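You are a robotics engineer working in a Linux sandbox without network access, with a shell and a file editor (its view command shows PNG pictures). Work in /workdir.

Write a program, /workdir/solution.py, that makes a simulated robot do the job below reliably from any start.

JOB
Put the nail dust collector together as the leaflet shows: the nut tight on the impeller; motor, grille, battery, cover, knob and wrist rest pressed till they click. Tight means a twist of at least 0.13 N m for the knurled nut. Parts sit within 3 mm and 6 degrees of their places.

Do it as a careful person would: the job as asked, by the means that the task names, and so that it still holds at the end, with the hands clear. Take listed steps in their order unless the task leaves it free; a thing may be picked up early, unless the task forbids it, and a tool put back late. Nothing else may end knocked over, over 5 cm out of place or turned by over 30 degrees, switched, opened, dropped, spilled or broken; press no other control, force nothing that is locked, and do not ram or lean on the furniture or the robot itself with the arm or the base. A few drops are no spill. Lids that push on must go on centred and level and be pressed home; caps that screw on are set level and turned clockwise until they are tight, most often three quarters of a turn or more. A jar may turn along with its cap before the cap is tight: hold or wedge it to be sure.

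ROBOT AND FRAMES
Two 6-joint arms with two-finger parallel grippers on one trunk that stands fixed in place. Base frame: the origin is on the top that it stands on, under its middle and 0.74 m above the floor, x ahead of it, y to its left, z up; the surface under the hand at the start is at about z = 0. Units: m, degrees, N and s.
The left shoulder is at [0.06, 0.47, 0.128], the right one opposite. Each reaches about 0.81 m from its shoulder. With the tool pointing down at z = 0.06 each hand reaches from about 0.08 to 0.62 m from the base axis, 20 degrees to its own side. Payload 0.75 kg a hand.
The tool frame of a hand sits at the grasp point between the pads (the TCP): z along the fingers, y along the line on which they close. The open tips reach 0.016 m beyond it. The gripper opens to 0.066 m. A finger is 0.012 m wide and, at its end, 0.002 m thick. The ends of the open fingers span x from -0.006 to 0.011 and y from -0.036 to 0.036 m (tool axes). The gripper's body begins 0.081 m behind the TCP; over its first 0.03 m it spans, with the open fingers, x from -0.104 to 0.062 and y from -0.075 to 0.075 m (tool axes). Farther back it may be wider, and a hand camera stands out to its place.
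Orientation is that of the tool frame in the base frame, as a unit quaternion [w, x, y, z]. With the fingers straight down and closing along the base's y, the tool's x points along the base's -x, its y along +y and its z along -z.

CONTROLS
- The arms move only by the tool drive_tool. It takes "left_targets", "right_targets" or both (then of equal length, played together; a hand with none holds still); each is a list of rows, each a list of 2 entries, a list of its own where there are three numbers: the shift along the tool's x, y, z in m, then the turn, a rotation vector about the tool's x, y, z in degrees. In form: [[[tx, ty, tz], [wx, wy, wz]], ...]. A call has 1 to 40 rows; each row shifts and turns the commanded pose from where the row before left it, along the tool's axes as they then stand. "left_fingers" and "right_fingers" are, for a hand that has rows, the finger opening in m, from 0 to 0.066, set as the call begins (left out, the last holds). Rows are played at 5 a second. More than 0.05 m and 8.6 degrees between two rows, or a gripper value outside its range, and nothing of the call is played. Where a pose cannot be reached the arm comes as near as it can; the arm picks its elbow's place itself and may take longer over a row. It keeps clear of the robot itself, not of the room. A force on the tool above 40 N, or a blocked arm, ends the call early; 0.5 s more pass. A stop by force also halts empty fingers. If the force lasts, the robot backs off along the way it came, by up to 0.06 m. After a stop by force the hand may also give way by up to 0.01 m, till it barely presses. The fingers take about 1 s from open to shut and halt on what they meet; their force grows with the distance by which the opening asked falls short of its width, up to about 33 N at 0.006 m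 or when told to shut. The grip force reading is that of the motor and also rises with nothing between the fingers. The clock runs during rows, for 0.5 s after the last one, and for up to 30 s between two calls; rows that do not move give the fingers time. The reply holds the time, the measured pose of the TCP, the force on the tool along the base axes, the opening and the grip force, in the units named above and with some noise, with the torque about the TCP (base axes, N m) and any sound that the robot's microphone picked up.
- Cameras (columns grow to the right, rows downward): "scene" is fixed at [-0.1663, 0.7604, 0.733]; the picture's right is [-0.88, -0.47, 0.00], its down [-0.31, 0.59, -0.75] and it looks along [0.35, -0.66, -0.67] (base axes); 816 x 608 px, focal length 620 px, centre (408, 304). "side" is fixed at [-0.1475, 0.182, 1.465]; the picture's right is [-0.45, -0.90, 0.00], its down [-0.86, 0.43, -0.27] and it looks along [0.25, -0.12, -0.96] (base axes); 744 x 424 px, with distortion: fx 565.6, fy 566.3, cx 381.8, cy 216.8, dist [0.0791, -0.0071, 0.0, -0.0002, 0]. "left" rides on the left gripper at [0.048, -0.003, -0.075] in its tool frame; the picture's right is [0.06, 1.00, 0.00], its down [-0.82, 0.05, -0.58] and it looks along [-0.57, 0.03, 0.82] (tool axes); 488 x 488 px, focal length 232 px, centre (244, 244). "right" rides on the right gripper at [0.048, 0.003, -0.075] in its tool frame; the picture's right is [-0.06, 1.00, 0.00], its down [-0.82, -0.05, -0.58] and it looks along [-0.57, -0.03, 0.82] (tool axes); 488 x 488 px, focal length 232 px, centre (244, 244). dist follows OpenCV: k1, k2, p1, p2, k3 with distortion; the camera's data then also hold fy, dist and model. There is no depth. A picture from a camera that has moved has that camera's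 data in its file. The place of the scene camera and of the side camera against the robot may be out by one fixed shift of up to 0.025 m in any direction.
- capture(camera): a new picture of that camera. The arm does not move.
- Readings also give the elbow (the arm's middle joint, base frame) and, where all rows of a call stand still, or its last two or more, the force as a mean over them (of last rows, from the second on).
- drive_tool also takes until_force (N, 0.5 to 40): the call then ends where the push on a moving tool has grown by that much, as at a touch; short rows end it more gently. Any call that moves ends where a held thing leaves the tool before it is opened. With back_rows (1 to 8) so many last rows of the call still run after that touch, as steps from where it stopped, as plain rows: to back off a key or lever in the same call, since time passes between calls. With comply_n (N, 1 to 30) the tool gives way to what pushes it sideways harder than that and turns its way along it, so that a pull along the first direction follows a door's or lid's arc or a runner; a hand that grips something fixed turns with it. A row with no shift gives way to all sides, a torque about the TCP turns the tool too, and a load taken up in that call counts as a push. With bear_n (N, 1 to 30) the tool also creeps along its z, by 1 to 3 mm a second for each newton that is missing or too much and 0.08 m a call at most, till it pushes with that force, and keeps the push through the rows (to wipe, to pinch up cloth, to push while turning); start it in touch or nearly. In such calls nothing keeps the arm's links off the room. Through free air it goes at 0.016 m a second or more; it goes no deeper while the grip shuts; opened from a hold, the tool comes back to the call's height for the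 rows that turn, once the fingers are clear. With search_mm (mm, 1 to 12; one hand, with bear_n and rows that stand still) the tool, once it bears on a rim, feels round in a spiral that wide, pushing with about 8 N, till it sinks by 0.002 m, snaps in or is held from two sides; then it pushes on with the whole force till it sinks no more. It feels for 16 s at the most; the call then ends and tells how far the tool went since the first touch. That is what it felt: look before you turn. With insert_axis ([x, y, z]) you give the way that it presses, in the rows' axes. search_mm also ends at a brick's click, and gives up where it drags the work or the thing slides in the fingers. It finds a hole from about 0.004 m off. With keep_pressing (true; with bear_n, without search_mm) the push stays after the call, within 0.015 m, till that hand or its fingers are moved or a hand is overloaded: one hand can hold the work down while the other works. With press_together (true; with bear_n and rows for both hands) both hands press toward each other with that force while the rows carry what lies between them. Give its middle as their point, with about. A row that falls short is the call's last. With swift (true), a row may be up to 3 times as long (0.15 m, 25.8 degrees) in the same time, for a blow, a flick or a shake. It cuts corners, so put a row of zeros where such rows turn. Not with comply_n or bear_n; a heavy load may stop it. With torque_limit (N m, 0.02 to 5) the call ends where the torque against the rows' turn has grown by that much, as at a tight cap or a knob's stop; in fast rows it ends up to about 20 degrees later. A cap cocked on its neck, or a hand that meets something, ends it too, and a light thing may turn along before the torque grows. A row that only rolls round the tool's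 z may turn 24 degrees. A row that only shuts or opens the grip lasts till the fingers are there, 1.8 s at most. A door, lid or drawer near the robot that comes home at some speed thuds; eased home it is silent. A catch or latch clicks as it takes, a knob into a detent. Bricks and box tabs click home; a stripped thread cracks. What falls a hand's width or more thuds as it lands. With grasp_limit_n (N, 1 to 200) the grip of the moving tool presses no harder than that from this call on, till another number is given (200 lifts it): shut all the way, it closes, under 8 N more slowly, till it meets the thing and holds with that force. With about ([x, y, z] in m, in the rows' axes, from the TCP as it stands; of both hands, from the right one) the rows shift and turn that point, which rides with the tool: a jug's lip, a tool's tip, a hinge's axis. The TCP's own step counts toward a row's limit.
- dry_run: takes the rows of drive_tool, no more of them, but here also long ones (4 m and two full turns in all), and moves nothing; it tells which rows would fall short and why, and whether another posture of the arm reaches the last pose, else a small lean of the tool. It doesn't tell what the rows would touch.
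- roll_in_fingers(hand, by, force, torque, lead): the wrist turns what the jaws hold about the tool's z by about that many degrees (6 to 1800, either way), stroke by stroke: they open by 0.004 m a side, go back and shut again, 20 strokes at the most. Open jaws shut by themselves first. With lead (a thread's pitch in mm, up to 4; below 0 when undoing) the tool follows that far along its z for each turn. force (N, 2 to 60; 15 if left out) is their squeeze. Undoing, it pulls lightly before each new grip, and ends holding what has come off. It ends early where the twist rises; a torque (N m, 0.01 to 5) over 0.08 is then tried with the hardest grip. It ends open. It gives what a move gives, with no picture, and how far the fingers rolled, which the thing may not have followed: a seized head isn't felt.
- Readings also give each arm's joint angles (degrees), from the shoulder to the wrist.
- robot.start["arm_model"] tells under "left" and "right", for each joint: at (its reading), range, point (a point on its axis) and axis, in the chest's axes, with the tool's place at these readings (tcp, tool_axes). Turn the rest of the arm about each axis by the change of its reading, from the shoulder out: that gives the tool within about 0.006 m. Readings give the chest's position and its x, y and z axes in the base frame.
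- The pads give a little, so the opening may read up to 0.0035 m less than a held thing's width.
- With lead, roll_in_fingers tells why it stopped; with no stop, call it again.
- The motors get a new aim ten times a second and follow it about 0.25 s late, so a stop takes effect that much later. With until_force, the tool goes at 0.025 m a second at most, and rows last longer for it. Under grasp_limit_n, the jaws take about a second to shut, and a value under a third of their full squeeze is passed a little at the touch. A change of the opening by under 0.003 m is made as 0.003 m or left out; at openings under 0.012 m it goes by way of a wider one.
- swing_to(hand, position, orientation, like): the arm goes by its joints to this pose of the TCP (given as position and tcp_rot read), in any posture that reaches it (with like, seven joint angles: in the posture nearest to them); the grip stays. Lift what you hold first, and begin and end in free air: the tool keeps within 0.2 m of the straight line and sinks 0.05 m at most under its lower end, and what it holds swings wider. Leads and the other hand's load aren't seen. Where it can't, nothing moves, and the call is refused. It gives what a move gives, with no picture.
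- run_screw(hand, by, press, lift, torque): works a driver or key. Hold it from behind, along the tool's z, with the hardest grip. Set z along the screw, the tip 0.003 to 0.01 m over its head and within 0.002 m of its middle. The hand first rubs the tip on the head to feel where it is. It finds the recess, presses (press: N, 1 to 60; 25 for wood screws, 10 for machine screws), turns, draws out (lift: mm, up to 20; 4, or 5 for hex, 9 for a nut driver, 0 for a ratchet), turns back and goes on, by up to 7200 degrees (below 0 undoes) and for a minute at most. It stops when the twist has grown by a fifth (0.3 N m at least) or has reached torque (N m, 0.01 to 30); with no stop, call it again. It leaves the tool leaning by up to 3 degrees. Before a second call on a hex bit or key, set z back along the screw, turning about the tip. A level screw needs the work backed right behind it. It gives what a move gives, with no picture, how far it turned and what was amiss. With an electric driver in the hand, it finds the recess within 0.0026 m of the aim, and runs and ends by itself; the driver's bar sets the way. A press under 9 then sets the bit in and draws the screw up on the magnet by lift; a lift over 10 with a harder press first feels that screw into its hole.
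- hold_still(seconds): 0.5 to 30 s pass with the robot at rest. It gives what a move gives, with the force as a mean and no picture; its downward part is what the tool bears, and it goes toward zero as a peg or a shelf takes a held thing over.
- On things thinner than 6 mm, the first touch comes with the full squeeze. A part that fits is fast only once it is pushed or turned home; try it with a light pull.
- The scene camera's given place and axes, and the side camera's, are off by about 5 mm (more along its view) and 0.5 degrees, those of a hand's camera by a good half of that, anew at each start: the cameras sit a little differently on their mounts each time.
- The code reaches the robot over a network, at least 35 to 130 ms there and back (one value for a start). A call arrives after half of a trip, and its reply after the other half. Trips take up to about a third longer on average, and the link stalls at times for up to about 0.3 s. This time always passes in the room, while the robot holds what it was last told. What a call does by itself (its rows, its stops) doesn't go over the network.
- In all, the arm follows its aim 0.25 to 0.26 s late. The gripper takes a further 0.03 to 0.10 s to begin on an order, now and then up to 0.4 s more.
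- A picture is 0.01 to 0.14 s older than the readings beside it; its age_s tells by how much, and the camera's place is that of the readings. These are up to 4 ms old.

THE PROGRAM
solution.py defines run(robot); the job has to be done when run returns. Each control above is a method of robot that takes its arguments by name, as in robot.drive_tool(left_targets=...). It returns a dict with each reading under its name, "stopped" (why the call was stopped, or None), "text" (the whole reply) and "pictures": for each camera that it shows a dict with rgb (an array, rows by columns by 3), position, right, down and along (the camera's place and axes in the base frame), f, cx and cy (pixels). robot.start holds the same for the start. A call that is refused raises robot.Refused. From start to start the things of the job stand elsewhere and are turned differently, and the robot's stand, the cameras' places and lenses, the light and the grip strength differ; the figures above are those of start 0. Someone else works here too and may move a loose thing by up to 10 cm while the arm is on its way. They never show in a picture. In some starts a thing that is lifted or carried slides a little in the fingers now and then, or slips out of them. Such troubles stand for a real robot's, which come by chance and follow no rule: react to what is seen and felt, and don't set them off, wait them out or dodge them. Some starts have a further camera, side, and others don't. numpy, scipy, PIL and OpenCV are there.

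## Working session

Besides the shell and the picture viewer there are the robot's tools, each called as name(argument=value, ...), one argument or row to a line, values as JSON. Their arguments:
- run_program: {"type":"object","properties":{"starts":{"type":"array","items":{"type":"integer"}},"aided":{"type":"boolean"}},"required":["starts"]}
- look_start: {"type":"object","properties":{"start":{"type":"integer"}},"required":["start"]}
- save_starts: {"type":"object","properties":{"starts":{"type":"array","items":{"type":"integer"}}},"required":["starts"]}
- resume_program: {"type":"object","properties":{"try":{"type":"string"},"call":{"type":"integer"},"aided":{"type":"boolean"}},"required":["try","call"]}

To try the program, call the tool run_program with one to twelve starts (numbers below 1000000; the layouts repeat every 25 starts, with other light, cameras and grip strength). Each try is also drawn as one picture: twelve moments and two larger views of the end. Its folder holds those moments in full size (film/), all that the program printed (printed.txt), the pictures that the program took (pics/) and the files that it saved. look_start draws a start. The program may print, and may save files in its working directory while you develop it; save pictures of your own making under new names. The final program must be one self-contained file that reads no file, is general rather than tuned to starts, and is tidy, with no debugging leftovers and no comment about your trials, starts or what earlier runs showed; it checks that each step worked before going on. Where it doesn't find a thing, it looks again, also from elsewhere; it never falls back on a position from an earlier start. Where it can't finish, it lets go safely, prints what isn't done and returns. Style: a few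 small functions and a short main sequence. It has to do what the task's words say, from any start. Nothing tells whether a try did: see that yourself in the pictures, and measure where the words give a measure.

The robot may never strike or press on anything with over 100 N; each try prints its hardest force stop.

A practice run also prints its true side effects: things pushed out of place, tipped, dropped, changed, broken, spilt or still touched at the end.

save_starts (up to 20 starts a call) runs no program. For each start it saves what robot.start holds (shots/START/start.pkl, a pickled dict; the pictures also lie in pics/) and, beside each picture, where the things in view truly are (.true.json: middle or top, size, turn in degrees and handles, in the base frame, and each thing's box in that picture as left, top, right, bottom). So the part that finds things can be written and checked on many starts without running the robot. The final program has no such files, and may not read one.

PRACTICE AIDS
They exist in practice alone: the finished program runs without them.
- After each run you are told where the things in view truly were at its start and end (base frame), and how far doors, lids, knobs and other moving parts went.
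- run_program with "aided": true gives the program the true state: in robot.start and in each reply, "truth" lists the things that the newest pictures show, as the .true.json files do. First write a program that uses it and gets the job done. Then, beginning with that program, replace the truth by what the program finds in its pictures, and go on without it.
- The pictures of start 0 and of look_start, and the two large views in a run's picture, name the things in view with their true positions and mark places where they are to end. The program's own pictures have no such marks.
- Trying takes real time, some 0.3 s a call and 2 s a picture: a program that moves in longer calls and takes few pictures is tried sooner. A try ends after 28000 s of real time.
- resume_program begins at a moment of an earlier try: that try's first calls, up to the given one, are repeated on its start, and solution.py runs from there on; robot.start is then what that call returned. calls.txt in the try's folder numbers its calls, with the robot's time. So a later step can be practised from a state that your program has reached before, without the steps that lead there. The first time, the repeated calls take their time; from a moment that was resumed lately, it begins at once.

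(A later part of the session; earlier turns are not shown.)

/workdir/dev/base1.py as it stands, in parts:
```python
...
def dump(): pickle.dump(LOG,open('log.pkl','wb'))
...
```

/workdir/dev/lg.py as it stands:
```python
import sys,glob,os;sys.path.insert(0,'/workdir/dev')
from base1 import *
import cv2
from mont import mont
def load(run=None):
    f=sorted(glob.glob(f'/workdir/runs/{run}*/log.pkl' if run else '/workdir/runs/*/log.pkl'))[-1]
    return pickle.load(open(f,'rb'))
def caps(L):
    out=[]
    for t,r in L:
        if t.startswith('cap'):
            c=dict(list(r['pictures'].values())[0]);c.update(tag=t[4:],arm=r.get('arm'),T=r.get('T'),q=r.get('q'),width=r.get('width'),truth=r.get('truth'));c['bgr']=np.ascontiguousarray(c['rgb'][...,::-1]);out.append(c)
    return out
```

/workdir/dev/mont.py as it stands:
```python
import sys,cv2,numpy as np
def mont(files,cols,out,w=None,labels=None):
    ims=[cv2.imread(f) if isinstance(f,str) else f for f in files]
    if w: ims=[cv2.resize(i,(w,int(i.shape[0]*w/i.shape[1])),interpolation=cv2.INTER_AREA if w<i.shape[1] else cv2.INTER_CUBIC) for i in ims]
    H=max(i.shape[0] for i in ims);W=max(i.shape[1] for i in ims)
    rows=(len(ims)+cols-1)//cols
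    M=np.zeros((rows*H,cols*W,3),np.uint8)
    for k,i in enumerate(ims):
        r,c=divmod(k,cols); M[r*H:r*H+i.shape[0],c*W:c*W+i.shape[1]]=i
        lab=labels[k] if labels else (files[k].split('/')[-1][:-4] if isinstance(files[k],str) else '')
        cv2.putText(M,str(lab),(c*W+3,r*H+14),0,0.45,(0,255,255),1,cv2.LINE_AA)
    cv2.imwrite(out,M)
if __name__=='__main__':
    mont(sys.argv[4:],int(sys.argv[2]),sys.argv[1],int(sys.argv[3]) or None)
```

View /workdir/dev/m.png

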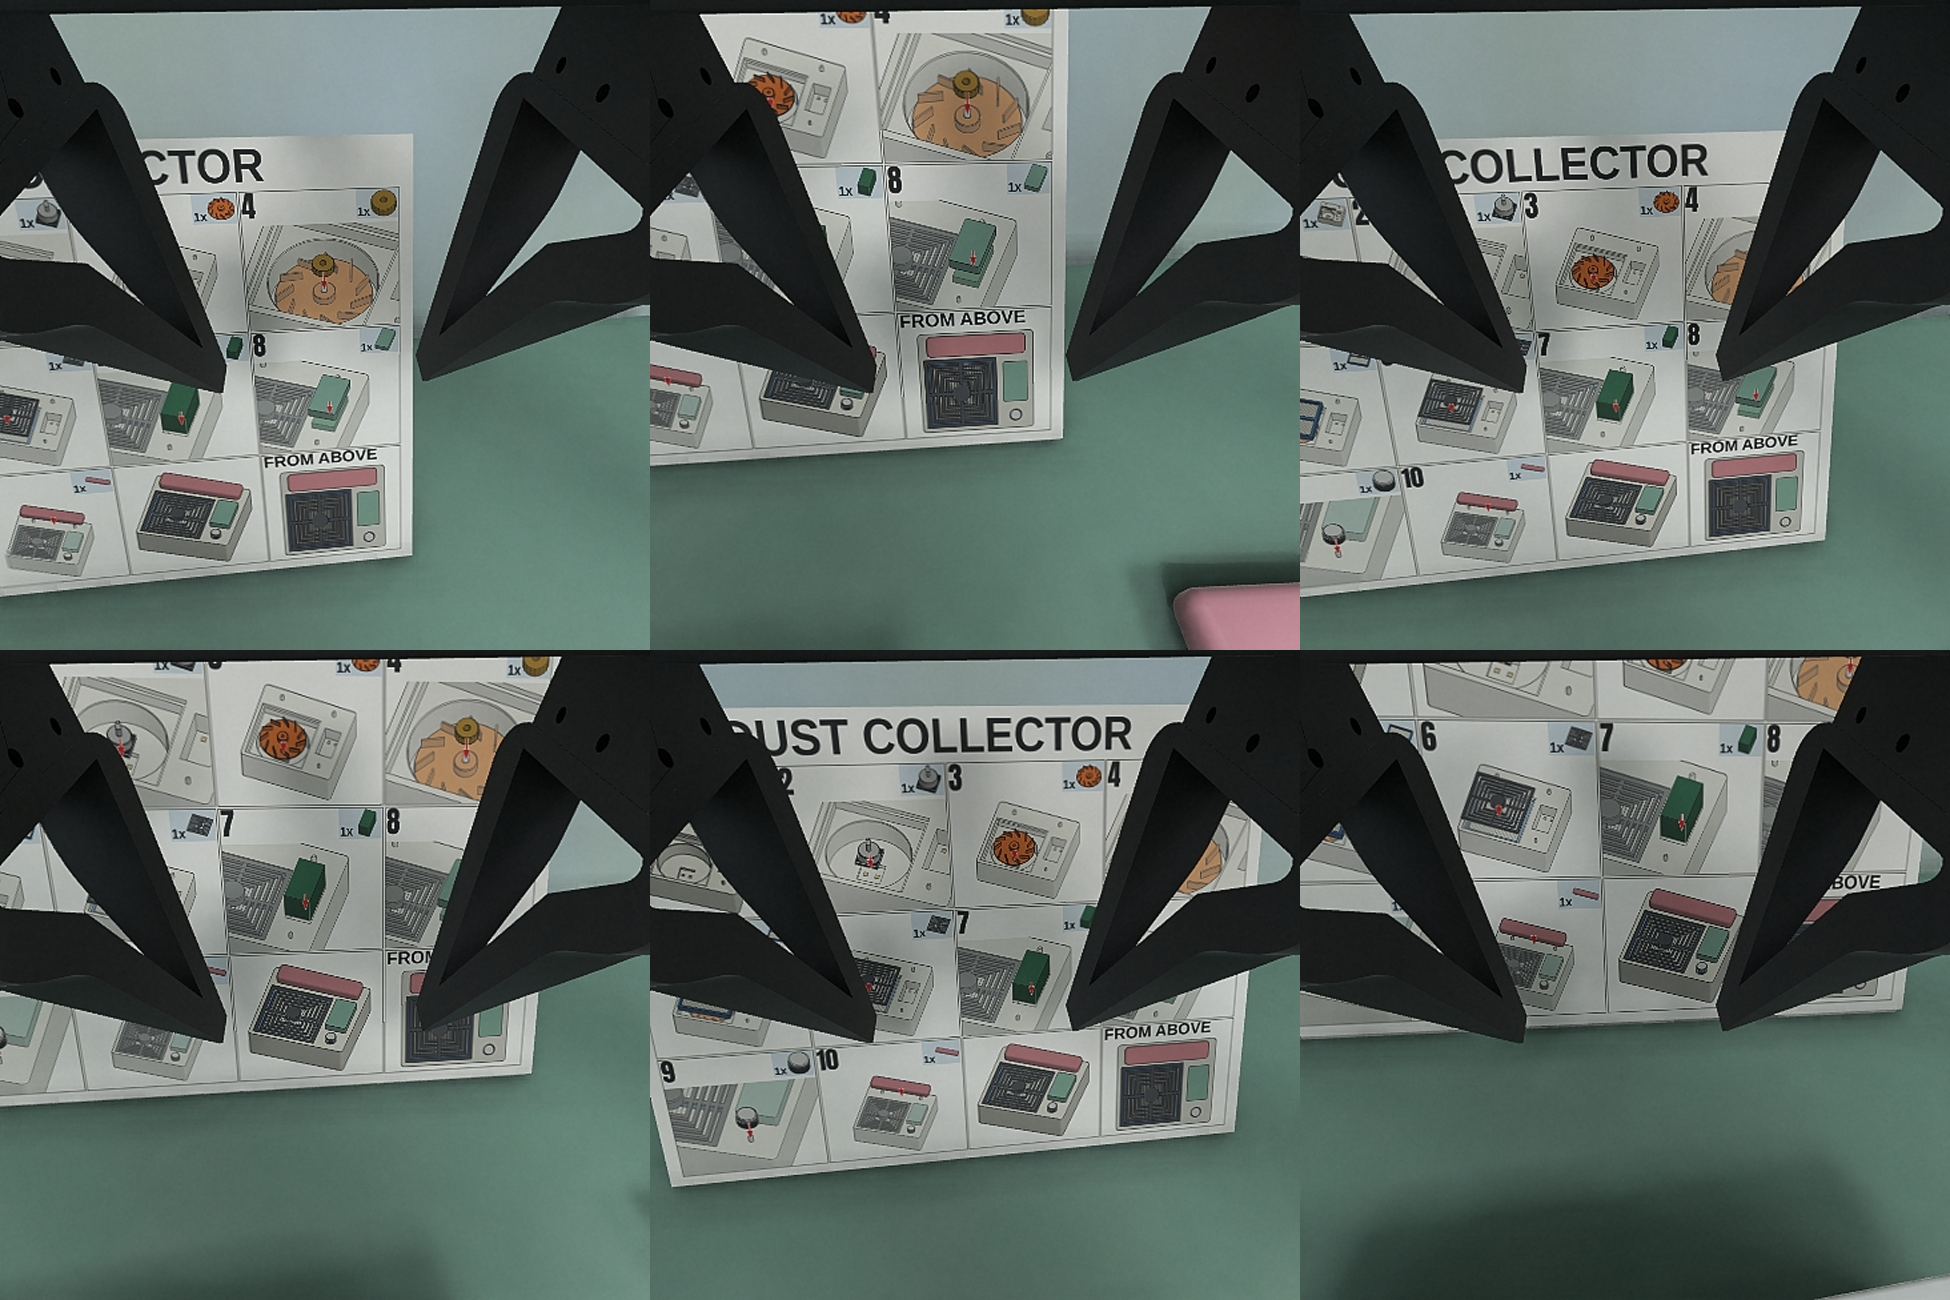

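```bash
cd /workdir && cat dev/h4.py dev/k1.py; python - <<'E'
import sys;sys.path.insert(0,'dev')
from lg import *
L=load('006_start2');C=caps(L)
F=[c for c in C if c['tag']=='F' and c['arm']=='right']
print([c['width'] for c in F]);print(L[0][1].keys());print(L[3][1]['text'])
im=[cv2.convertScaleAbs(c['bgr'],alpha=1.8) for c in F]
fs=[f'runs/003_start0/pics/{n:03d}_right.png' for n in (17,19)]
mont(im+[cv2.rotate(cv2.imread(f),cv2.ROTATE_180) for f in fs],3,'dev/m.png',600)
E
```

```text
from ba import *
C=caps(load('005'));TT,p=pickle.load(open('dev/Ts2.pkl','rb'))
p.update(ks=3,bz=27,z0=0,kx=27,ky=8.5)
def model(p):
    g=type('o',(),p)
    L=[outline(0,0,95,105,g.r,70,(25,25,2)),outline(0,0,95,105,g.r,g.z0,(25,25,2)),outline(g.gx,g.gy,g.g,g.g,0,70,(20,20,0)),outline(g.bx,g.by,g.ba,g.bb,0,70,(12,7,0)),outline(g.bx,g.by,g.ba,g.bb,0,g.bz,(12,7,0)),
       circle(g.wx,g.wy,g.wr,g.wz,12),circle(g.wx,g.wy,g.wr,g.fz,12),outline(g.sx,g.sy,g.s,g.s,0,g.fz,(6,6,0))]
    L+=[outline(g.sx,g.sy+k*g.cy,g.cs,g.cs,0,g.cz,(1,1,0)) for k in (-1,1)]
    L+=[outline(g.bx+j*g.kx,g.by+k*g.ky,g.ks,g.ks,0,g.bz+.3,(1,1,0)) for k in (-1,1) for j in (-1,1)]
    return *cat(L),[(0,0,95,105,8,0,70)],[(g.gx,g.gy,g.g,g.g,0,g.fzz),(g.gx,g.gy,g.f,g.f,0,g.wz),(g.bx,g.by,g.ba,g.bb,0,g.bz),(g.wx,g.wy,g.wr,g.wr,g.wr,g.fz),(g.sx,g.sy,g.s,g.s,0,g.cz)]
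P,D,solid,pk=model(p)
for k in (10,11,12):
    c=C[k];best=None
    for E in [pose(rot(np.radians([1.5,1.7,0]))@Rz(13+a),[275+x,-59+y,-2]) for a in(-2,2) for x in (-4,0,4) for y in (-4,0,4)]:
        T,i,e,n,w,r=fit(c,inv(campose(c))@E,P,D,solid,pk,Rs=(8,5,3,2))
        s=(np.abs(r)<.4).sum()
        if best is None or s>best[0]:best=(s,T,len(r))
    TT[k]=best[1];W=campose(c)@best[1];print(k,best[0],best[2],W[:3,3],np.degrees(rvec(W[:3,:3])))
ks=list(range(13))
p,Ts=ba([C[k] for k in ks],[TT[k] for k in ks],model,p,[k for k in p if k not in('f','fzz')],Rs=(3,2,2))
TT.update(zip(ks,Ts));pickle.dump((TT,p),open('dev/Ts3.pkl','wb'))
ims=[];lab=[]
for (x,y),kk in (((-66,-71),(4,6,9,10)),((71,-62),(2,7,11,12)),((71,62),(1,3,2,4))):
    for z in (70,81):
        for k in kk:
            o=ortho(C[k],TT[k],z,x-12,x+12,y-12,y+12,9)
            for v in range(-10,11,2):
                for w in range(-10,11,2):cv2.circle(o,(108+9*v,108+9*w),1+(v==w==0),(0,0,255),-1)
            ims.append(o);lab.append(f'{k} z{z} {x},{y}')
mont(ims,8,'dev/m.png',labels=lab)
# far wall of the recess seen face on
ims=[]
for k,(ax,val) in ((1,(0,47.3)),(5,(1,97.3))):
    Z,S=np.meshgrid(np.arange(74,44,-1/10),np.arange(0,40,1/10),indexing='ij')
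    Q=np.dstack([np.full_like(S,val),S+10,Z]) if ax==0 else np.dstack([S-40,np.full_like(S,val),Z])
    u=proj(C[k],ap(TT[k],Q)).astype(np.float32);g=cv2.remap(C[k]['bgr'],u[...,0],u[...,1],cv2.INTER_CUBIC)[...,1].mean(1)
    print(k,inv(TT[k])[:3,3],[(round(74-i/10,1),int(g[i])) for i in range(0,300,7)])
from ba import *
L=[outline(0,0,95,105,7.5,70,(25,25,2)),outline(0,0,95,105,7.5,0,(15,15,1)),outline(-20.2,30,67.3,67.3,0,70,(16,16,0)),outline(-2.1,-71.2,35.7,19.7,0,70,(10,6,0)),
   circle(-20.1,30,57.9,47.5,8),circle(-20.1,30,57.9,12.7,8),outline(-20.1,30,16.7,16.7,0,12.7,(4,4,0))]
L+=[outline(-20.1,30+k*8,3,3,0,6.6,(1,1,0)) for k in (-1,1)]
P,D=cat(L);solid=[(0,0,95,105,7.5,0,70)];pk=[(-20.2,30,67.3,67.3,0,62),(-20.2,30,63.2,63.2,0,47.5),(-2.1,-71.2,35.7,19.7,0,30),(-20.1,30,57.9,57.9,57.9,12.7),(-20.1,30,16.7,16.7,0,6.5)]
out={}
rng=np.random.default_rng(0)
for run in ('006_start2','006_start11','006_start13'):
    LL=load(run);C=caps(LL);H=np.array([t['centre'] for t in LL[0][1]['truth'] if 'housing' in t['name']][0])*1e3;H[2]=0
    for arm in ('right','left'):
        E=np.eye(4);rows=[]
        for c in C:
            if c['arm']!=arm or c['tag']!='H':continue
            T0=inv(campose(c))@pose(np.eye(3),H);best=None
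            for k in range(25):
                d=twist(np.r_[rng.normal(0,2,3),rng.normal(0,.03,3)]*(k>0))
                T,i,e,n,w,r=fit(c,d@E@T0,P,D,solid,pk,Rs=(12,8,5,3,2))
                s=(np.abs(r)<.5).sum()
                if best is None or s>best[0]:best=(s,T,len(r))
                if best[0]>.8*best[2] and best[0]>120:break
            T=best[1];ok=best[0]>.7*best[2]
            if ok:E=T@inv(T0)
            Wc=pose(np.eye(3),H)@inv(T);Rc=campose(c)
            print(run,arm,best[0],best[2],np.round(np.degrees(c['q'])),np.round(Wc[:3,3]-Rc[:3,3],1),np.round(np.degrees(rvec(Wc[:3,:3]@Rc[:3,:3].T)),2))
            if ok:rows.append((c['q'],Rc,Wc,c['T']))
        out[run,arm]=(Kin(LL[0][1],arm),rows)
pickle.dump(out,open('dev/kin.pkl','wb'))
[0.04, 0.02, 0.0, 0.066]
dict_keys(['stopped', 'text', 'time', 'left_position', 'left_tcp_rot', 'left_ft_force', 'left_wrist_torque', 'left_width', 'left_grip_force', 'left_joint angles', 'left_elbow', 'right_position', 'right_tcp_rot', 'right_ft_force', 'right_wrist_torque', 'right_width', 'right_grip_force', 'right_joint angles', 'right_elbow', 'chest position', 'chest axes', 'truth', 'pictures', 'arm_model'])
time: 7.4
left_position: [0.3005, 0.3988, 0.2483]
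left_tcp_rot: [-0.002, -0.002, 1.0, -0.006]
left_ft_force: [3.0, -2.3, 2.2]
left_mean force: [3.65, -1.96, 2.65]
left_wrist_torque: [0.03, 0.06, 0.09]
left_width: 0.066
left_grip_force: 0.0
left_joint angles: [15.9, -20.5, 0.0, 107.1, 0.7, 93.4, 16.1]
left_elbow: [0.013, 0.483, 0.4302]
right_position: [0.2975, -0.4002, 0.2489]
right_tcp_rot: [-0.174, 0.0, 0.985, 0.005]
right_ft_force: [-5.2, 0.6, -4.3]
right_mean force: [-4.86, -0.46, -3.14]
right_wrist_torque: [-0.03, -0.15, -0.01]
right_width: 0.066
right_grip_force: 0.1
right_joint angles: [12.5, -8.7, 0.0, 98.1, 5.2, 110.0, 13.4]
right_elbow: [0.0729, -0.4672, 0.4338]
right joints allow a turn about the tool's z of: [160.0, -180.0]
chest position: [0.0001, -0.0, 0.1281]
chest axes: [[1.0, 0.0, 0.0], [0.0, 1.0, 0.0], [0.0, 0.0, 1.0]]
```

View /workdir/dev/m.png

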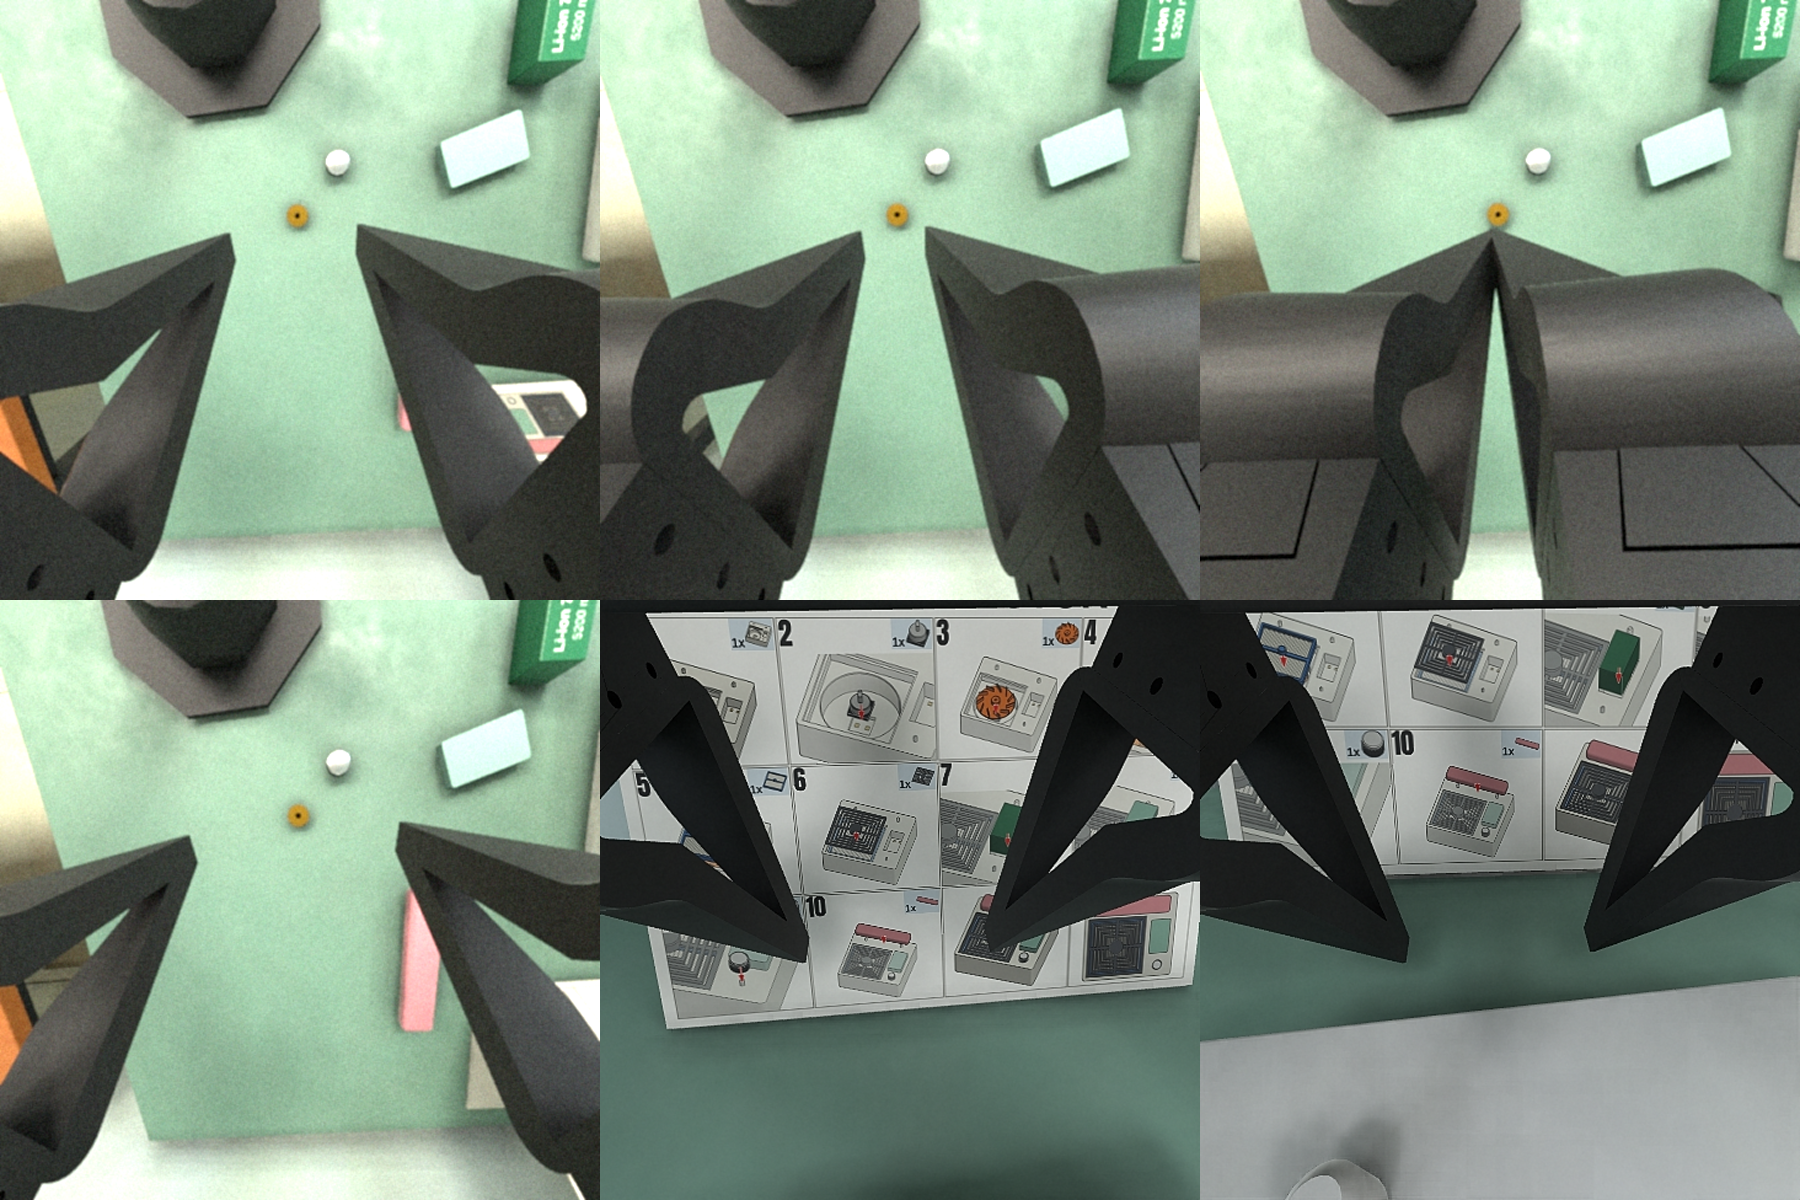

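```bash
mkdir -p /workdir/src && cd /workdir && cat > src/a_geo.py <<'E'
"""Puts the nail dust collector together with two arms and their hand cameras.

Lengths are in mm, poses are 4x4 matrices in the base frame, joint angles are in radians.
"""
import itertools

import cv2
import numpy as np
from numpy.linalg import inv, norm
from scipy.optimize import least_squares
from scipy.spatial.transform import Rotation

X, Y, Z = np.eye(3)
DEG = np.pi / 180
DOWN = np.diag([-1.0, 1.0, -1.0, 1.0])


# ---------------------------------------------------------------- geometry

def pose(position=(0, 0, 0), rotation=np.eye(3)):
    matrix = np.eye(4)
    matrix[:3, :3], matrix[:3, 3] = rotation, position
    return matrix


def twist(vector):
    """The pose made of a shift and a rotation vector."""
    return pose(vector[:3], cv2.Rodrigues(np.array(vector[3:], float))[0])


def untwist(matrix):
    return np.r_[matrix[:3, 3], Rotation.from_matrix(matrix[:3, :3]).as_rotvec()]


def turn(axis, degrees):
    return twist(np.r_[0, 0, 0, axis * degrees * DEG])


def at(x=0.0, y=0.0, z=0.0, yaw=0.0):
    return pose((x, y, z)) @ turn(Z, yaw)


def apply(matrix, points):
    return points @ matrix[:3, :3].T + matrix[:3, 3]


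def heading(vector):
    return np.arctan2(vector[1], vector[0]) / DEG


def gap(start, goal):
    """The shift and the turn from one pose to another, along the base axes."""
    return np.r_[goal[:3, 3] - start[:3, 3], untwist(goal @ inv(start))[3:]]


def spread(shift, degrees):
    """Six standard deviations from those of the shift and of the turn."""
    return np.r_[np.ones(3) * shift, np.ones(3) * degrees * DEG]


def box(a, b, z0, z1, r=0.0, x=0.0, y=0.0):
    """An upright prism with the half sides a and b and the corner radius r."""
    return x, y, a, b, r, z0, z1


def disc(r, z0, z1, x=0.0, y=0.0):
    return box(r, r, z0, z1, r, x, y)


def side_distance(prism, points):
    x, y, a, b, r = prism[:5]
    u, v = np.abs(points[..., 0] - x) - a + r, np.abs(points[..., 1] - y) - b + r
    return np.hypot(np.maximum(u, 0), np.maximum(v, 0)) + np.minimum(np.maximum(u, v), 0) - r


def distance(prism, points):
    height = np.maximum(prism[5] - points[..., 2], points[..., 2] - prism[6])
    return np.maximum(side_distance(prism, points), height)


def line(start, end, count):
    """Edge samples along a line: rows of a point and a direction."""
    start, end = np.array(start, float), np.array(end, float)
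    points = start + np.outer((np.arange(count) + 0.5) / count, end - start)
    return np.c_[points, np.tile((end - start) / norm(end - start), (count, 1))]


def rim(prism, z, step):
    """Edge samples round a prism at the height z."""
    x, y, a, b, r = prism[:5]
    corners = np.array([(a - r, b - r, 0), (r - a, b - r, 0), (r - a, r - b, 0), (a - r, r - b, 0)]) + (x, y, z)
    samples = []
    for k, (corner, following) in enumerate(zip(corners, np.roll(corners, -1, 0))):
        count = round(r * np.pi / 2 / step)
        angle = (k + (np.arange(count) + 0.5) / max(count, 1)) * np.pi / 2
        out = np.c_[np.cos(angle), np.sin(angle), 0 * angle]
        samples.append(np.c_[corner + r * out, np.cross(Z, out)])
        out = r * turn(Z, 90 * k + 90)[:3, 0]
        if norm(following - corner) > 1:
            samples.append(line(corner + out, following + out, max(1, int(norm(following - corner) / step))))
    return np.vstack(samples)


def moved(matrix, samples):
    return np.c_[apply(matrix, samples[:, :3]), samples[:, 3:] @ matrix[:3, :3].T]


class Shape:
    """Prisms less hollows, with the edges and the round walls that show in a picture."""

    def __init__(self, solids, edges, hollows=(), walls=()):
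        self.solids, self.edges, self.hollows, self.walls = solids, np.vstack(edges), hollows, walls

    def distance(self, points):
        result = np.min([distance(solid, points) for solid in self.solids], 0)
        for hollow in self.hollows:
            result = np.maximum(result, -distance(hollow, points))
        return result

    def outline(self, eye):
        """The edges and, as seen from the eye, the flanks of the round walls."""
        samples = [self.edges]
        for x, y, r, _, _, z0, z1 in self.walls:
            towards = eye[:2] - (x, y)
            half = np.arccos(min(1, r / norm(towards))) / DEG
            for angle in heading(towards) + np.array([half, -half]):
                foot = (x, y, 0) + r * turn(Z, angle)[:3, 0]
                samples.append(line(foot + z0 * Z, foot + z1 * Z, max(2, int((z1 - z0) / 2.5))))
        return np.vstack(samples)
E
cat > src/c_arm.py <<'E'


# ---------------------------------------------------------------- arms

JOINTS = [0, 1, 3, 4, 5, 6]
BAND = np.array([0.28, 0.45, 0.3, 0.15, 0.18, 0.15]) * DEG
STILL = [[0, 0, 0], [0, 0, 0]]
OPEN = 66.0


def camera_pose(picture):
    axes = Rotation.from_matrix(np.c_[picture["right"], picture["down"], picture["along"]])
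    return pose(np.array(picture["position"]) * 1000, axes.as_matrix())


class Arm:
    """One arm. A joint truly stands at its reading plus an offset, and trails its aim by
    a bias and by the dead band of its friction; both are allowed for in every move."""

    def __init__(self, robot, side):
        self.robot, self.side = robot, side
        model, chest = robot.start["arm_model"][side], np.array(robot.start["chest position"])
        self.q0 = np.radians(model["at"])[JOINTS]
        self.limits = np.radians(model["range"])[JOINTS]
        self.pivots = (np.array(model["point"])[JOINTS] + chest) * 1000
        self.axes = np.array([axis / norm(axis) for axis in np.array(model["axis"])[JOINTS]])
        rotation = Rotation.from_matrix(np.transpose(model["tool_axes"])).as_matrix()
        self.tool0 = pose((model["tcp"] + chest) * 1000, rotation)
        self.given_mount = inv(self.tool0) @ camera_pose(robot.start["pictures"][side])
        self.mount = self.given_mount
        self.offset, self.bias = np.zeros(6), np.zeros(6)
        self.read(robot.start)
        self.aim = self.q.copy()

    @property
    def tool(self):
        return self.forward(self.q + self.offset)

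    def chain(self, q):
        """The tool's pose at these joint angles, and its Jacobian."""
        link, axes, pivots = np.eye(4), [], []
        for axis, pivot, angle in zip(self.axes, self.pivots, q - self.q0):
            axes.append(link[:3, :3] @ axis)
            pivots.append(apply(link, pivot))
            rotation = cv2.Rodrigues(axis * angle)[0]
            link = link @ pose(pivot - rotation @ pivot, rotation)
        tool = link @ self.tool0
        return tool, np.c_[np.cross(axes, tool[:3, 3] - np.array(pivots)), axes].T

    def forward(self, q):
        return self.chain(q)[0]

    def inverse(self, goal, q):
        """The joint angles near q that put the tool at the goal, or None."""
        for _ in range(30):
            tool, jacobian = self.chain(q)
            error = gap(tool, goal)
            if np.abs(error / spread(0.003, 0.001)).max() < 1:
                return q
            step = np.linalg.solve(jacobian.T @ jacobian + 1e-5 * np.eye(6), jacobian.T @ error)
            q = q + step * min(1, 0.5 / np.abs(step).max())
        return None

    def bearing(self, point):
        return heading(point[:2] - self.pivots[0, :2])

    def posture(self, goal):
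        """Joint readings that reach the goal well within the arm's limits, or None."""
        wrist = apply(goal, -200 * Z)
        if not 170 < norm(wrist - self.pivots[1]) < 598:
            return None
        q = np.radians([0.0, 0, 80, 0, 90, 0])
        q[0] = (self.bearing(wrist) - self.bearing(self.forward(q)[:3, 3])) * DEG * self.axes[0, 2]
        tool, jacobian = self.chain(q)
        q[5] = gap(tool, goal)[3:] @ jacobian[3:, 5]
        q = self.inverse(goal, q)
        if q is None:
            return None
        q = (q - self.offset + np.pi) % (2 * np.pi) - np.pi
        inside = (q > self.limits[:, 0] + 4 * DEG).all() and (q < self.limits[:, 1] - 4 * DEG).all()
        return q if inside and abs(q[3]) < 100 * DEG and q[4] > 12 * DEG else None

    def read(self, reply):
        w, x, y, z = reply[self.side + "_tcp_rot"]
        tool = pose(np.array(reply[self.side + "_position"]) * 1000, Rotation.from_quat([x, y, z, w]).as_matrix())
        angles = np.radians(reply[self.side + "_joint angles"])[JOINTS]
        q = self.inverse(tool, angles)
        self.q = angles if q is None else q
        self.opening = reply[self.side + "_width"] * 1000
        self.force = np.array(reply[self.side + "_ft_force"])
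        self.reply = reply

    def drive(self, rows, opening=None, **options):
        """Plays rows; tells whether they ran to their end."""
        options[self.side + "_targets"] = rows
        if opening is not None:
            options[self.side + "_fingers"] = float(np.clip(opening, 0, OPEN)) / 1000
        self.read(self.robot.drive_tool(**options))
        whole = not self.reply["stopped"] and "out of reach" not in self.reply["text"]
        if not whole:
            self.aim = self.q.copy()
        return whole

    def play(self, aims, rest=1, **options):
        """Leads the commanded pose through these joint aims."""
        poses = [self.forward(aim) for aim in [self.aim, *aims]]
        steps = [untwist(inv(a) @ b) for a, b in zip(poses, poses[1:])]
        rows = [[(step[:3] / 1000).tolist(), (step[3:] / DEG).tolist()] for step in steps] + [STILL] * rest
        self.aim = aims[-1]
        return all(self.drive(rows[k:k + 40], **options) for k in range(0, len(rows), 40))

    def follow(self, path, free=True, **options):
        """Takes the joints through these readings; in free air it learns their bias."""
        aims, aim, last, way = [], self.aim, self.q, np.zeros(6)
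        for q in path:
            moving = np.abs(q - last) > 0.02 * DEG
            way = np.where(moving, np.sign(q - last), way)
            aim = np.where(moving, q + self.bias + way * BAND, aim)
            last = np.where(moving, q, last)
            aims.append(aim)
        whole = self.play(aims, **options)
        if whole and free:
            lag = np.where(way != 0, self.aim - self.q - way * BAND, self.bias)
            self.bias = np.clip(lag, -1.2 * DEG, 1.2 * DEG)
            self.aim = self.aim - lag + self.bias
        return whole

    def ramp(self, start, end, stride=32):
        """Joint readings from start to end, one a row, eased in and out."""
        poses = [self.forward(q) for q in np.linspace(start, end, 9)]
        steps = np.array([gap(a, b) for a, b in zip(poses, poses[1:])])
        rows = 8 * max(norm(steps[:, :3], axis=1).max() / stride, norm(steps[:, 3:], axis=1).max() / DEG / 7)
        speed = np.r_[0.3, 0.7, np.ones(int(rows)), 0.6, 0.3, 0.1] if rows > 1 else np.array([0.7, 0.3])
        return [start + share * (end - start) for share in np.cumsum(speed) / speed.sum()]

    def straight(self, goal, stride=12, **options):
        """Moves the tool along a straight line."""
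        start, q, path = self.tool, self.q + self.offset, []
        step = gap(start, goal)
        rows = int(max(norm(step[:3]) / stride, norm(step[3:]) / DEG / 4))
        speed = np.r_[0.5, np.ones(rows), 0.4, 0.15] if rows else np.array([0.7, 0.3])
        for share in np.cumsum(speed) / speed.sum():
            rotation = (twist(share * step) @ start)[:3, :3]
            q = self.inverse(pose(start[:3, 3] + share * step[:3], rotation), q)
            if q is None:
                return False
            path.append(q - self.offset)
        return self.follow(path, **options)

    def settle(self, goal, near=0.4, grip=np.eye(4), tries=8):
        """Brings the frame at grip in the tool to the goal, its last bit by the wrist alone."""
        for _ in range(tries):
            error = gap(self.tool @ grip, goal)
            if norm(error[:2]) > 3 + near or abs(error[2]) > 1 + near or norm(error[3:5]) > 1.2 * DEG:
                self.straight(goal @ inv(grip))
            elif norm(error[:2]) > near or abs(error[5]) > 0.5 * near * DEG:
                self.trim(error, grip)
            else:
                return True
        return False

    def trim(self, error, grip):
        tool, jacobian = self.chain(self.q + self.offset)
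        lever = tool[:3, :3] @ grip[:3, 3]
        effect = np.r_[(jacobian[:3] + np.cross(jacobian[3:].T, lever).T)[:2], jacobian[5:]][:, 3:]
        step = np.r_[0, 0, 0, np.linalg.lstsq(effect, error[[0, 1, 5]], rcond=None)[0]]
        self.follow([self.q + np.clip(step, -3 * DEG, 3 * DEG)])

    def fingers(self, opening, **options):
        self.drive([STILL] * 6, opening, **options)

    def look(self):
        picture = self.robot.capture(camera=self.side)["pictures"][self.side]
        q = self.inverse(camera_pose(picture) @ inv(self.given_mount), self.q)
        self.q = self.q if q is None else q
        return View(self, picture)
E
cat > src/d_see.py <<'E'


# ---------------------------------------------------------------- seeing

FINGER = np.array([(16.9, 21.9, -28.5), (8.75, 0.07, 15.5), (-1.6, 0, 15.5), (-26.3, 6.9, -52.5)])


def sample(image, pixels, blend=cv2.INTER_LINEAR):
    pixels = np.asarray(pixels, np.float32)
    return cv2.remap(image, pixels[..., 0], pixels[..., 1], blend)


class View:
    """A picture of a hand camera with the posture that it was taken in."""

    def __init__(self, arm, picture):
        self.arm, self.q, self.opening = arm, arm.q.copy(), arm.opening
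        self.focal, self.centre = picture["f"], np.array([picture["cx"], picture["cy"]]) - 0.5
        self.rgb = picture["rgb"].astype(np.float32)
        self.soft = cv2.GaussianBlur(self.rgb, (0, 0), 0.7)
        self.light = cv2.GaussianBlur((self.rgb / 255) ** 2.2, (0, 0), 0.7)
        self.free = self.mask()

    @property
    def tool(self):
        return self.arm.forward(self.q + self.arm.offset)

    @property
    def camera(self):
        return self.tool @ self.arm.mount

    def project(self, points):
        """Pixels of points that are given in the camera's frame."""
        return points[..., :2] / np.maximum(points[..., 2:], 1) * self.focal + self.centre

    def mask(self):
        """1 where the picture is clear of its border and of the fingers."""
        free = np.zeros(self.rgb.shape[:2], np.uint8)
        free[3:-12, 3:-3] = 1
        for side in (1, -1):
            corners = (FINGER + Y * self.opening / 2) * (1, side, 1)
            back, top, tip, inner = self.project(apply(inv(self.arm.mount), corners))
            knee = top + (back - top) * min(1, (15 + self.opening ** 2 / 60) / (back - top)[1])
            foot = tip + 2 * (inner - tip)
            corners = np.int32([knee, top, tip, foot, foot + (side * 600, 0), knee + (side * 600, 0)])
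            cv2.fillPoly(free, [corners], 0)
            cv2.polylines(free, [corners], True, 0, 7)
        return free.astype(np.float32)

    def normals(self, samples):
        pixels = self.project(samples[:, :3])
        along = self.project(samples[:, :3] + 0.1 * samples[:, 3:]) - pixels
        along /= norm(along, axis=1, keepdims=True) + 1e-9
        return pixels, along[:, ::-1] * (1, -1)

    def profile(self, image, pixels, normals, steps, blend=cv2.INTER_LINEAR):
        """The change of colour across edges, at these steps along their normals."""
        spots = pixels[:, None] + normals[:, None] * steps[..., None]
        along = normals[:, None, ::-1] * (-1.5, 1.5)
        values = sum(sample(image, spots + k * along, blend) for k in (-1, 0, 1)) / 3
        return values[:, 2:] - values[:, :-2]

    def edges(self, samples, reach, faint):
        """For edge samples in the camera's frame: the edges found, their normals and weights."""
        pixels, normals = self.normals(samples)
        steps = np.arange(-reach - 1, reach + 1.1, 0.5)
        change = norm(self.profile(self.soft, pixels, normals, steps[None]), axis=2) / np.sqrt(3)
        peaks = change[:, 1:-1] * (change[:, 1:-1] >= np.maximum(np.maximum(change[:, 2:], change[:, :-2]), faint))
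        best = (np.sqrt(peaks) * np.exp(-1.4 * (steps[2:-2] / reach) ** 2)).argmax(1)
        strength, offset = peaks[np.arange(len(peaks)), best], steps[2:-2][best]
        for _ in range(2):
            slope = self.profile(self.light, pixels, normals, offset[:, None] + np.arange(-2, 3), cv2.INTER_CUBIC)
            a, b, c = (slope * slope[:, 1:2]).sum(2).T
            offset = offset + np.clip(0.5 * (a - c) / np.minimum(a - 2 * b + c, -1e-9), -0.7, 0.7)
        return pixels + normals * offset[:, None], normals, np.minimum(strength, 12) / 12

    def grain(self, blur):
        """A map of the direction of the edges, as the cosine and sine of twice its angle."""
        u, v = (cv2.Sobel(self.soft, cv2.CV_32F, *order, scale=1 / 8) for order in ((1, 0), (0, 1)))
        uu, vv, uv = (u * u).mean(2), (v * v).mean(2), (u * v).mean(2)
        weight = self.free / np.sqrt((uu + vv + 4) * (uu + vv + 60))
        return cv2.GaussianBlur(np.dstack([(uu - vv) * weight, 2 * uv * weight]), (0, 0), blur)

    def visible(self, shape, place, others=()):
        """The edge samples of a shape that neither it, the others nor the fingers hide."""
        camera = self.camera
        samples = shape.outline(apply(inv(place), camera[:3, 3]))
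        points = apply(place, samples[:, :3])
        seen = sample(self.free, self.project(apply(inv(camera), points))[None])[0] > 0.9
        rays = camera[:3, 3] - points
        rays /= norm(rays, axis=1, keepdims=True)
        trail = points[:, None] + rays[:, None] * np.r_[1:10, 10:130:2][:, None]
        seen &= shape.distance(apply(inv(place), trail)).min(1) > -0.1
        for other, other_place in others:
            seen &= other.distance(apply(inv(other_place), trail[:, 1:])).min(1) > 0.5
        return samples[seen]


def refine(view, samples, frame, slack, x, reaches, faint=2.0):
    """Draws edge samples, given in a frame, onto the picture's edges by a twist x of that frame.

    Gives the twist and the share of the samples that came to lie on an edge.
    """
    to_camera = inv(view.camera) @ frame
    for reach in reaches:
        found, normals, weight = view.edges(moved(to_camera @ twist(x), samples), reach, faint)
        noise = 0.3 + 0.15 * reach ** 1.3
        for _ in range(4):
            local = apply(twist(x), samples[:, :3])
            points = apply(to_camera, local)
            miss = ((view.project(points) - found) * normals).sum(1)
            depth = np.maximum(points[:, 2:], 1)
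            pull = np.c_[normals, -(normals * points[:, :2]).sum(1) / depth[:, 0]] * view.focal / depth
            pull = pull @ to_camera[:3, :3]
            jacobian = np.c_[pull, np.cross(local - x[:3], pull)]
            weighted = jacobian.T * weight / (noise ** 2 + (2 * miss) ** 2)
            x = x - np.linalg.solve(weighted @ jacobian + np.diag(slack ** -2), weighted @ miss + x / slack ** 2)
    return x, np.mean(np.sqrt(weight) * np.exp(-(miss / 0.9) ** 2))


def guesses(view, samples, frame, slack, count):
    """The few distinct twists within the slack that put most samples on edges."""
    to_camera = inv(view.camera) @ frame
    twists = np.random.default_rng(0).uniform(-2, 2, (2000, 6)) * slack
    turned = Rotation.from_rotvec(twists[:, 3:]).as_matrix() @ samples[:, :3].T
    pixels = view.project(apply(to_camera, turned.transpose(0, 2, 1) + twists[:, None, :3]))
    u, v = view.normals(moved(to_camera, samples))[1].T
    score = (sample(view.grain(1.5), pixels) * np.c_[u * u - v * v, 2 * u * v]).sum((1, 2))
    for _ in range(count):
        best = score.argmax()
        yield twists[best]
        score[norm(pixels - pixels[best], axis=2).mean(1) < 3] = -np.inf


def fit(view, shape, frame, slack, body=np.eye(4), others=()):
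    """Fits a shape that lies near frame @ body; the slack is along the frame's axes.

    Gives its pose and how well it matches, from 0 to 1.
    """
    samples = moved(body, view.visible(shape, frame @ body, others))
    if len(samples) < 12:
        return frame @ body, 0.0
    starts = [np.zeros(6), *guesses(view, samples, frame, slack, 4)]
    x = max((refine(view, samples, frame, slack, x, (6, 4, 3, 2)) for x in starts), key=lambda r: r[1])[0]
    samples = moved(body, view.visible(shape, frame @ twist(x) @ body, others))
    if len(samples) < 12:
        return frame @ body, 0.0
    x, match = refine(view, samples, frame, slack, x, (3, 2, 2))
    return frame @ twist(x) @ body, match


def fit_mount(view):
    """Finds where the camera truly sits on the hand, from the open fingers in its picture."""
    half = np.vstack([line(*FINGER[:2], 20)[5:-1], line(*FINGER[1:3], 7)[2:-2], line(*FINGER[2:], 20)[1:-4]])
    half[:, 1] += view.opening / 2
    samples = moved(inv(view.arm.mount), np.r_[half, half * (1, -1, 1, 1, -1, 1)])
    x, match = refine(view, samples, view.camera, spread(3, 0.3), np.zeros(6), (22, 16, 10, 6, 4, 3, 2), faint=6)
    return view.arm.mount @ inv(twist(x)), match
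E
cat > src/b_parts.py <<'E'


# ---------------------------------------------------------------- the kit

WELL, BAY, SHAFT, PEGS = (-20.15, 30.0), (-2.1, -71.2), (-69.0, -71.0), (72.0, 0.0)


def housing_shape():
    body, bay = box(95, 105, 3, 69, 7.5), box(35.7, 19.7, 29, 99, 0, *BAY)
    recess, tray = box(67.2, 67.2, 61, 99, 0, *WELL), box(63.2, 63.2, 45.6, 99, 0, *WELL)
    well, seat = disc(57.8, 11, 99, *WELL), box(16.7, 16.7, 5, 99, 0, *WELL)
    edges = [rim(body, 69, 7), rim(body, 3, 14), rim(recess, 69, 9), rim(bay, 69, 7),
             rim(well, 45.6, 10), rim(well, 11, 10), rim(seat, 11, 6)]
    edges += [rim(box(3, 3, 0, 0, 0, WELL[0], WELL[1] + y), 5, 6) for y in (-8, 8)]
    return Shape([body], edges, [recess, tray, well, seat, bay])


HOUSING = housing_shape()
E
cat > dev/hook.py <<'E'


# ======== development wrapper (not part of the final program)
import pickle, os, time as _time, traceback
np.set_printoptions(precision=2, suppress=True, linewidth=170)
LOG = []
class Logged:
    def __init__(s, robot):
        s._r = robot; s.start = robot.start; s.Refused = robot.Refused; LOG.append(('start', {}, robot.start))
    def __getattr__(s, name):
        def call(**kw):
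            r = getattr(s._r, name)(**kw); LOG.append((name, kw, r)); return r
        return call
def note(tag, **kw): LOG.append(('note', dict(tag=tag, **kw), None))
_run = run
def run(robot):
    t = _time.process_time()
    try: _run(Logged(robot))
    except Exception: traceback.print_exc(); print(traceback.format_exc())
    finally:
        pickle.dump(LOG, open('log.pkl', 'wb')); print('calls', sum(l[0] != 'note' for l in LOG) - 1, 'cpu', round(_time.process_time() - t))
E
cat > dev/t1.py <<'E'
import sys,pickle,time;sys.path.insert(0,'/workdir/dev')
exec(''.join(open(f'/workdir/src/{n}.py').read() for n in ('a_geo','b_parts','c_arm','d_see')))
np.set_printoptions(precision=2,suppress=True,linewidth=170)
class R:pass
from mont import mont
ims=[]
for k in range(25):
    r=R();r.start=pickle.load(open(f'shots/{k}/start.pkl','rb'))
    o=[]
    for side in('left','right'):
        a=Arm(r,side);v=View(a,r.start['pictures'][side]);m,s=fit_mount(v)
        o+=[np.round(untwist(inv(a.given_mount)@m)/spread(1,1),1),round(s,2)]
    print(k,*o)
for k in (2,11,13):
  L=pickle.load(open(f'runs/006_start{k}/log.pkl','rb'));r=R();r.start=L[0][1]
  for side in('left','right'):
    a=Arm(r,side);m,s=fit_mount(View(a,r.start['pictures'][side]))
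    for t,c in L:
        if t=='cap F' and c['arm']==side:
            a.opening=c['width']*1e3
            if c['width']>.06:
                a.mount=a.given_mount;m2,s=fit_mount(View(a,c['pictures'][side]));print(k,side,untwist(m2@inv(m))/spread(1,1),s)
            a.mount=m;v=View(a,c['pictures'][side])
            if k==2:ims.append(np.uint8(np.clip(v.rgb[...,::-1]*1.5+(1-v.free[...,None])*[0,0,50],0,255)))
mont(ims,4,'dev/m.png',400)
t=time.time();print(np.degrees(a.posture(at(300,-100,50,40)@DOWN)),time.time()-t)
E
python dev/t1.py
```

```text
0 [-2.  -1.5 -1.6 -0.1  0.   0. ] 0.97 [ 0.2  0.5 -4.4 -0.  -0.2  0.1] 0.98
1 [ 2.3  2.  -3.7  0.  -0.  -0. ] 0.89 [ 1.1  1.5  6.7 -0.  -0.3  0.3] 0.96
2 [-1.7  1.2  2.5 -0.   0.1 -0.1] 0.93 [ 1.6  2.1  7.4  0.  -0.1  0.2] 0.82
3 [-0.7  0.9 -2.7 -0.1  0.1  0.1] 0.83 [-0.6 -0.4 -0.1 -0.1 -0.1  0.3] 0.86
4 [ 1.   2.2 -0.7 -0.3  0.1 -0.1] 0.96 [ 1.2  3.5 -1.  -0.2 -0.3  0.2] 0.89
5 [1.8 1.4 0.2 0.1 0.1 0. ] 0.92 [-0.1 -0.7 -1.5  0.1 -0.1 -0.2] 0.91
6 [ 1.6 -0.8  3.5 -0.   0.3 -0. ] 0.93 [-1.1 -2.2 -3.7 -0.1 -0.1  0.3] 0.83
7 [-1.3 -2.5  5.6  0.2  0.1  0.1] 0.88 [ 1.6  2.9  4.8  0.1 -0.2 -0.3] 0.96
8 [ 0.7 -1.4 -1.1 -0.1  0.1 -0.3] 0.86 [ 2.3 -0.6 -3.6 -0.  -0.1  0.2] 0.96
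9 [ 4.8 -0.8 -0.7  0.2  0.3  0.1] 0.97 [ 2.2 -0.4  2.7  0.  -0.1  0. ] 0.91
10 [ 3.6  2.2  1.7  0.   0.2 -0.1] 0.92 [-0.3  0.1 -0.8 -0.  -0.2 -0.1] 0.89
11 [-1.1 -1.7  1.   0.   0.   0. ] 0.93 [-0.8 -2.9 -3.5  0.  -0.2  0.1] 0.9
12 [ 1.6  2.8  2.4  0.1  0.2 -0. ] 0.97 [-0.1  2.6  5.1 -0.1 -0.1 -0. ] 0.98
13 [-1.   2.4  3.8 -0.2 -0.1 -0. ] 0.76 [ 1.8 -1.5  3.   0.1 -0.1 -0.2] 0.92
14 [-1.4 -1.6  3.   0.4 -0.   0.1] 0.93 [-3.2  1.4 -2.9  0.  -0.2  0. ] 0.91
15 [ 2.6  1.5 -1.8  0.1  0.2 -0. ] 0.98 [-1.4 -2.8 -1.2 -0.  -0.1 -0.4] 0.97
16 [ 3.9 -3.2 -1.4 -0.1  0.1 -0.1] 0.99 [ 0.3  1.3 -0.9 -0.1 -0.3 -0. ] 0.97
17 [-1.7  0.4 -2.8  0.1  0.1  0.1] 0.96 [ 0.1  0.2 -2.1 -0.1 -0.1  0.1] 0.98
18 [-1.9  2.7 -0.7 -0.1  0.1 -0.1] 0.92 [-1.6 -0.5  0.1  0.1 -0.3  0.3] 0.93
19 [ 2.1  1.3 -3.  -0.2  0.1  0.1] 0.9 [-3.8  2.5 -0.7 -0.1 -0.2  0.2] 0.91
20 [ 2.1 -3.  -2.8  0.   0.1  0.2] 0.86 [-0.7  0.3 -2.7  0.  -0.3  0. ] 0.92
21 [ 0.5 -1.1  2.6  0.   0.3 -0.2] 0.95 [ 4.3 -1.3 -7.3  0.  -0.1 -0.1] 0.98
22 [-3.7 -1.3 -2.1  0.1  0.2 -0.1] 0.93 [ 3.8 -3.4  0.2 -0.  -0.2  0.2] 0.93
23 [ 1.1 -0.6 -1.3 -0.   0.3 -0. ] 0.99 [ 0.2 -0.3  0.1  0.1 -0.  -0.1] 0.87
24 [ 0.4  1.5 -1.3 -0.2  0.2  0.1] 0.9 [-2.5  2.2  3.4 -0.2 -0.2 -0.1] 0.97
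2 left [ 0.09 -0.   -0.26 -0.03 -0.02 -0.02] 0.9865412392418481
2 right [-0.04  0.    0.02  0.   -0.05  0.02] 0.9740530009071415
11 left [ 0.06 -0.   -0.16 -0.04  0.04 -0.01] 0.9615992383882135
11 right [ 0.03  0.01 -0.11  0.03 -0.04  0.04] 0.9404172069897484
13 left [ 0.04  0.03 -0.04  0.03  0.05  0.1 ] 0.9762022634233842
13 right [-0.05  0.01 -0.   -0.01 -0.08  0.02] 0.9892654830104093
[57.04 22.91 93.15  0.01 63.99 16.98] 0.004288196563720703
```

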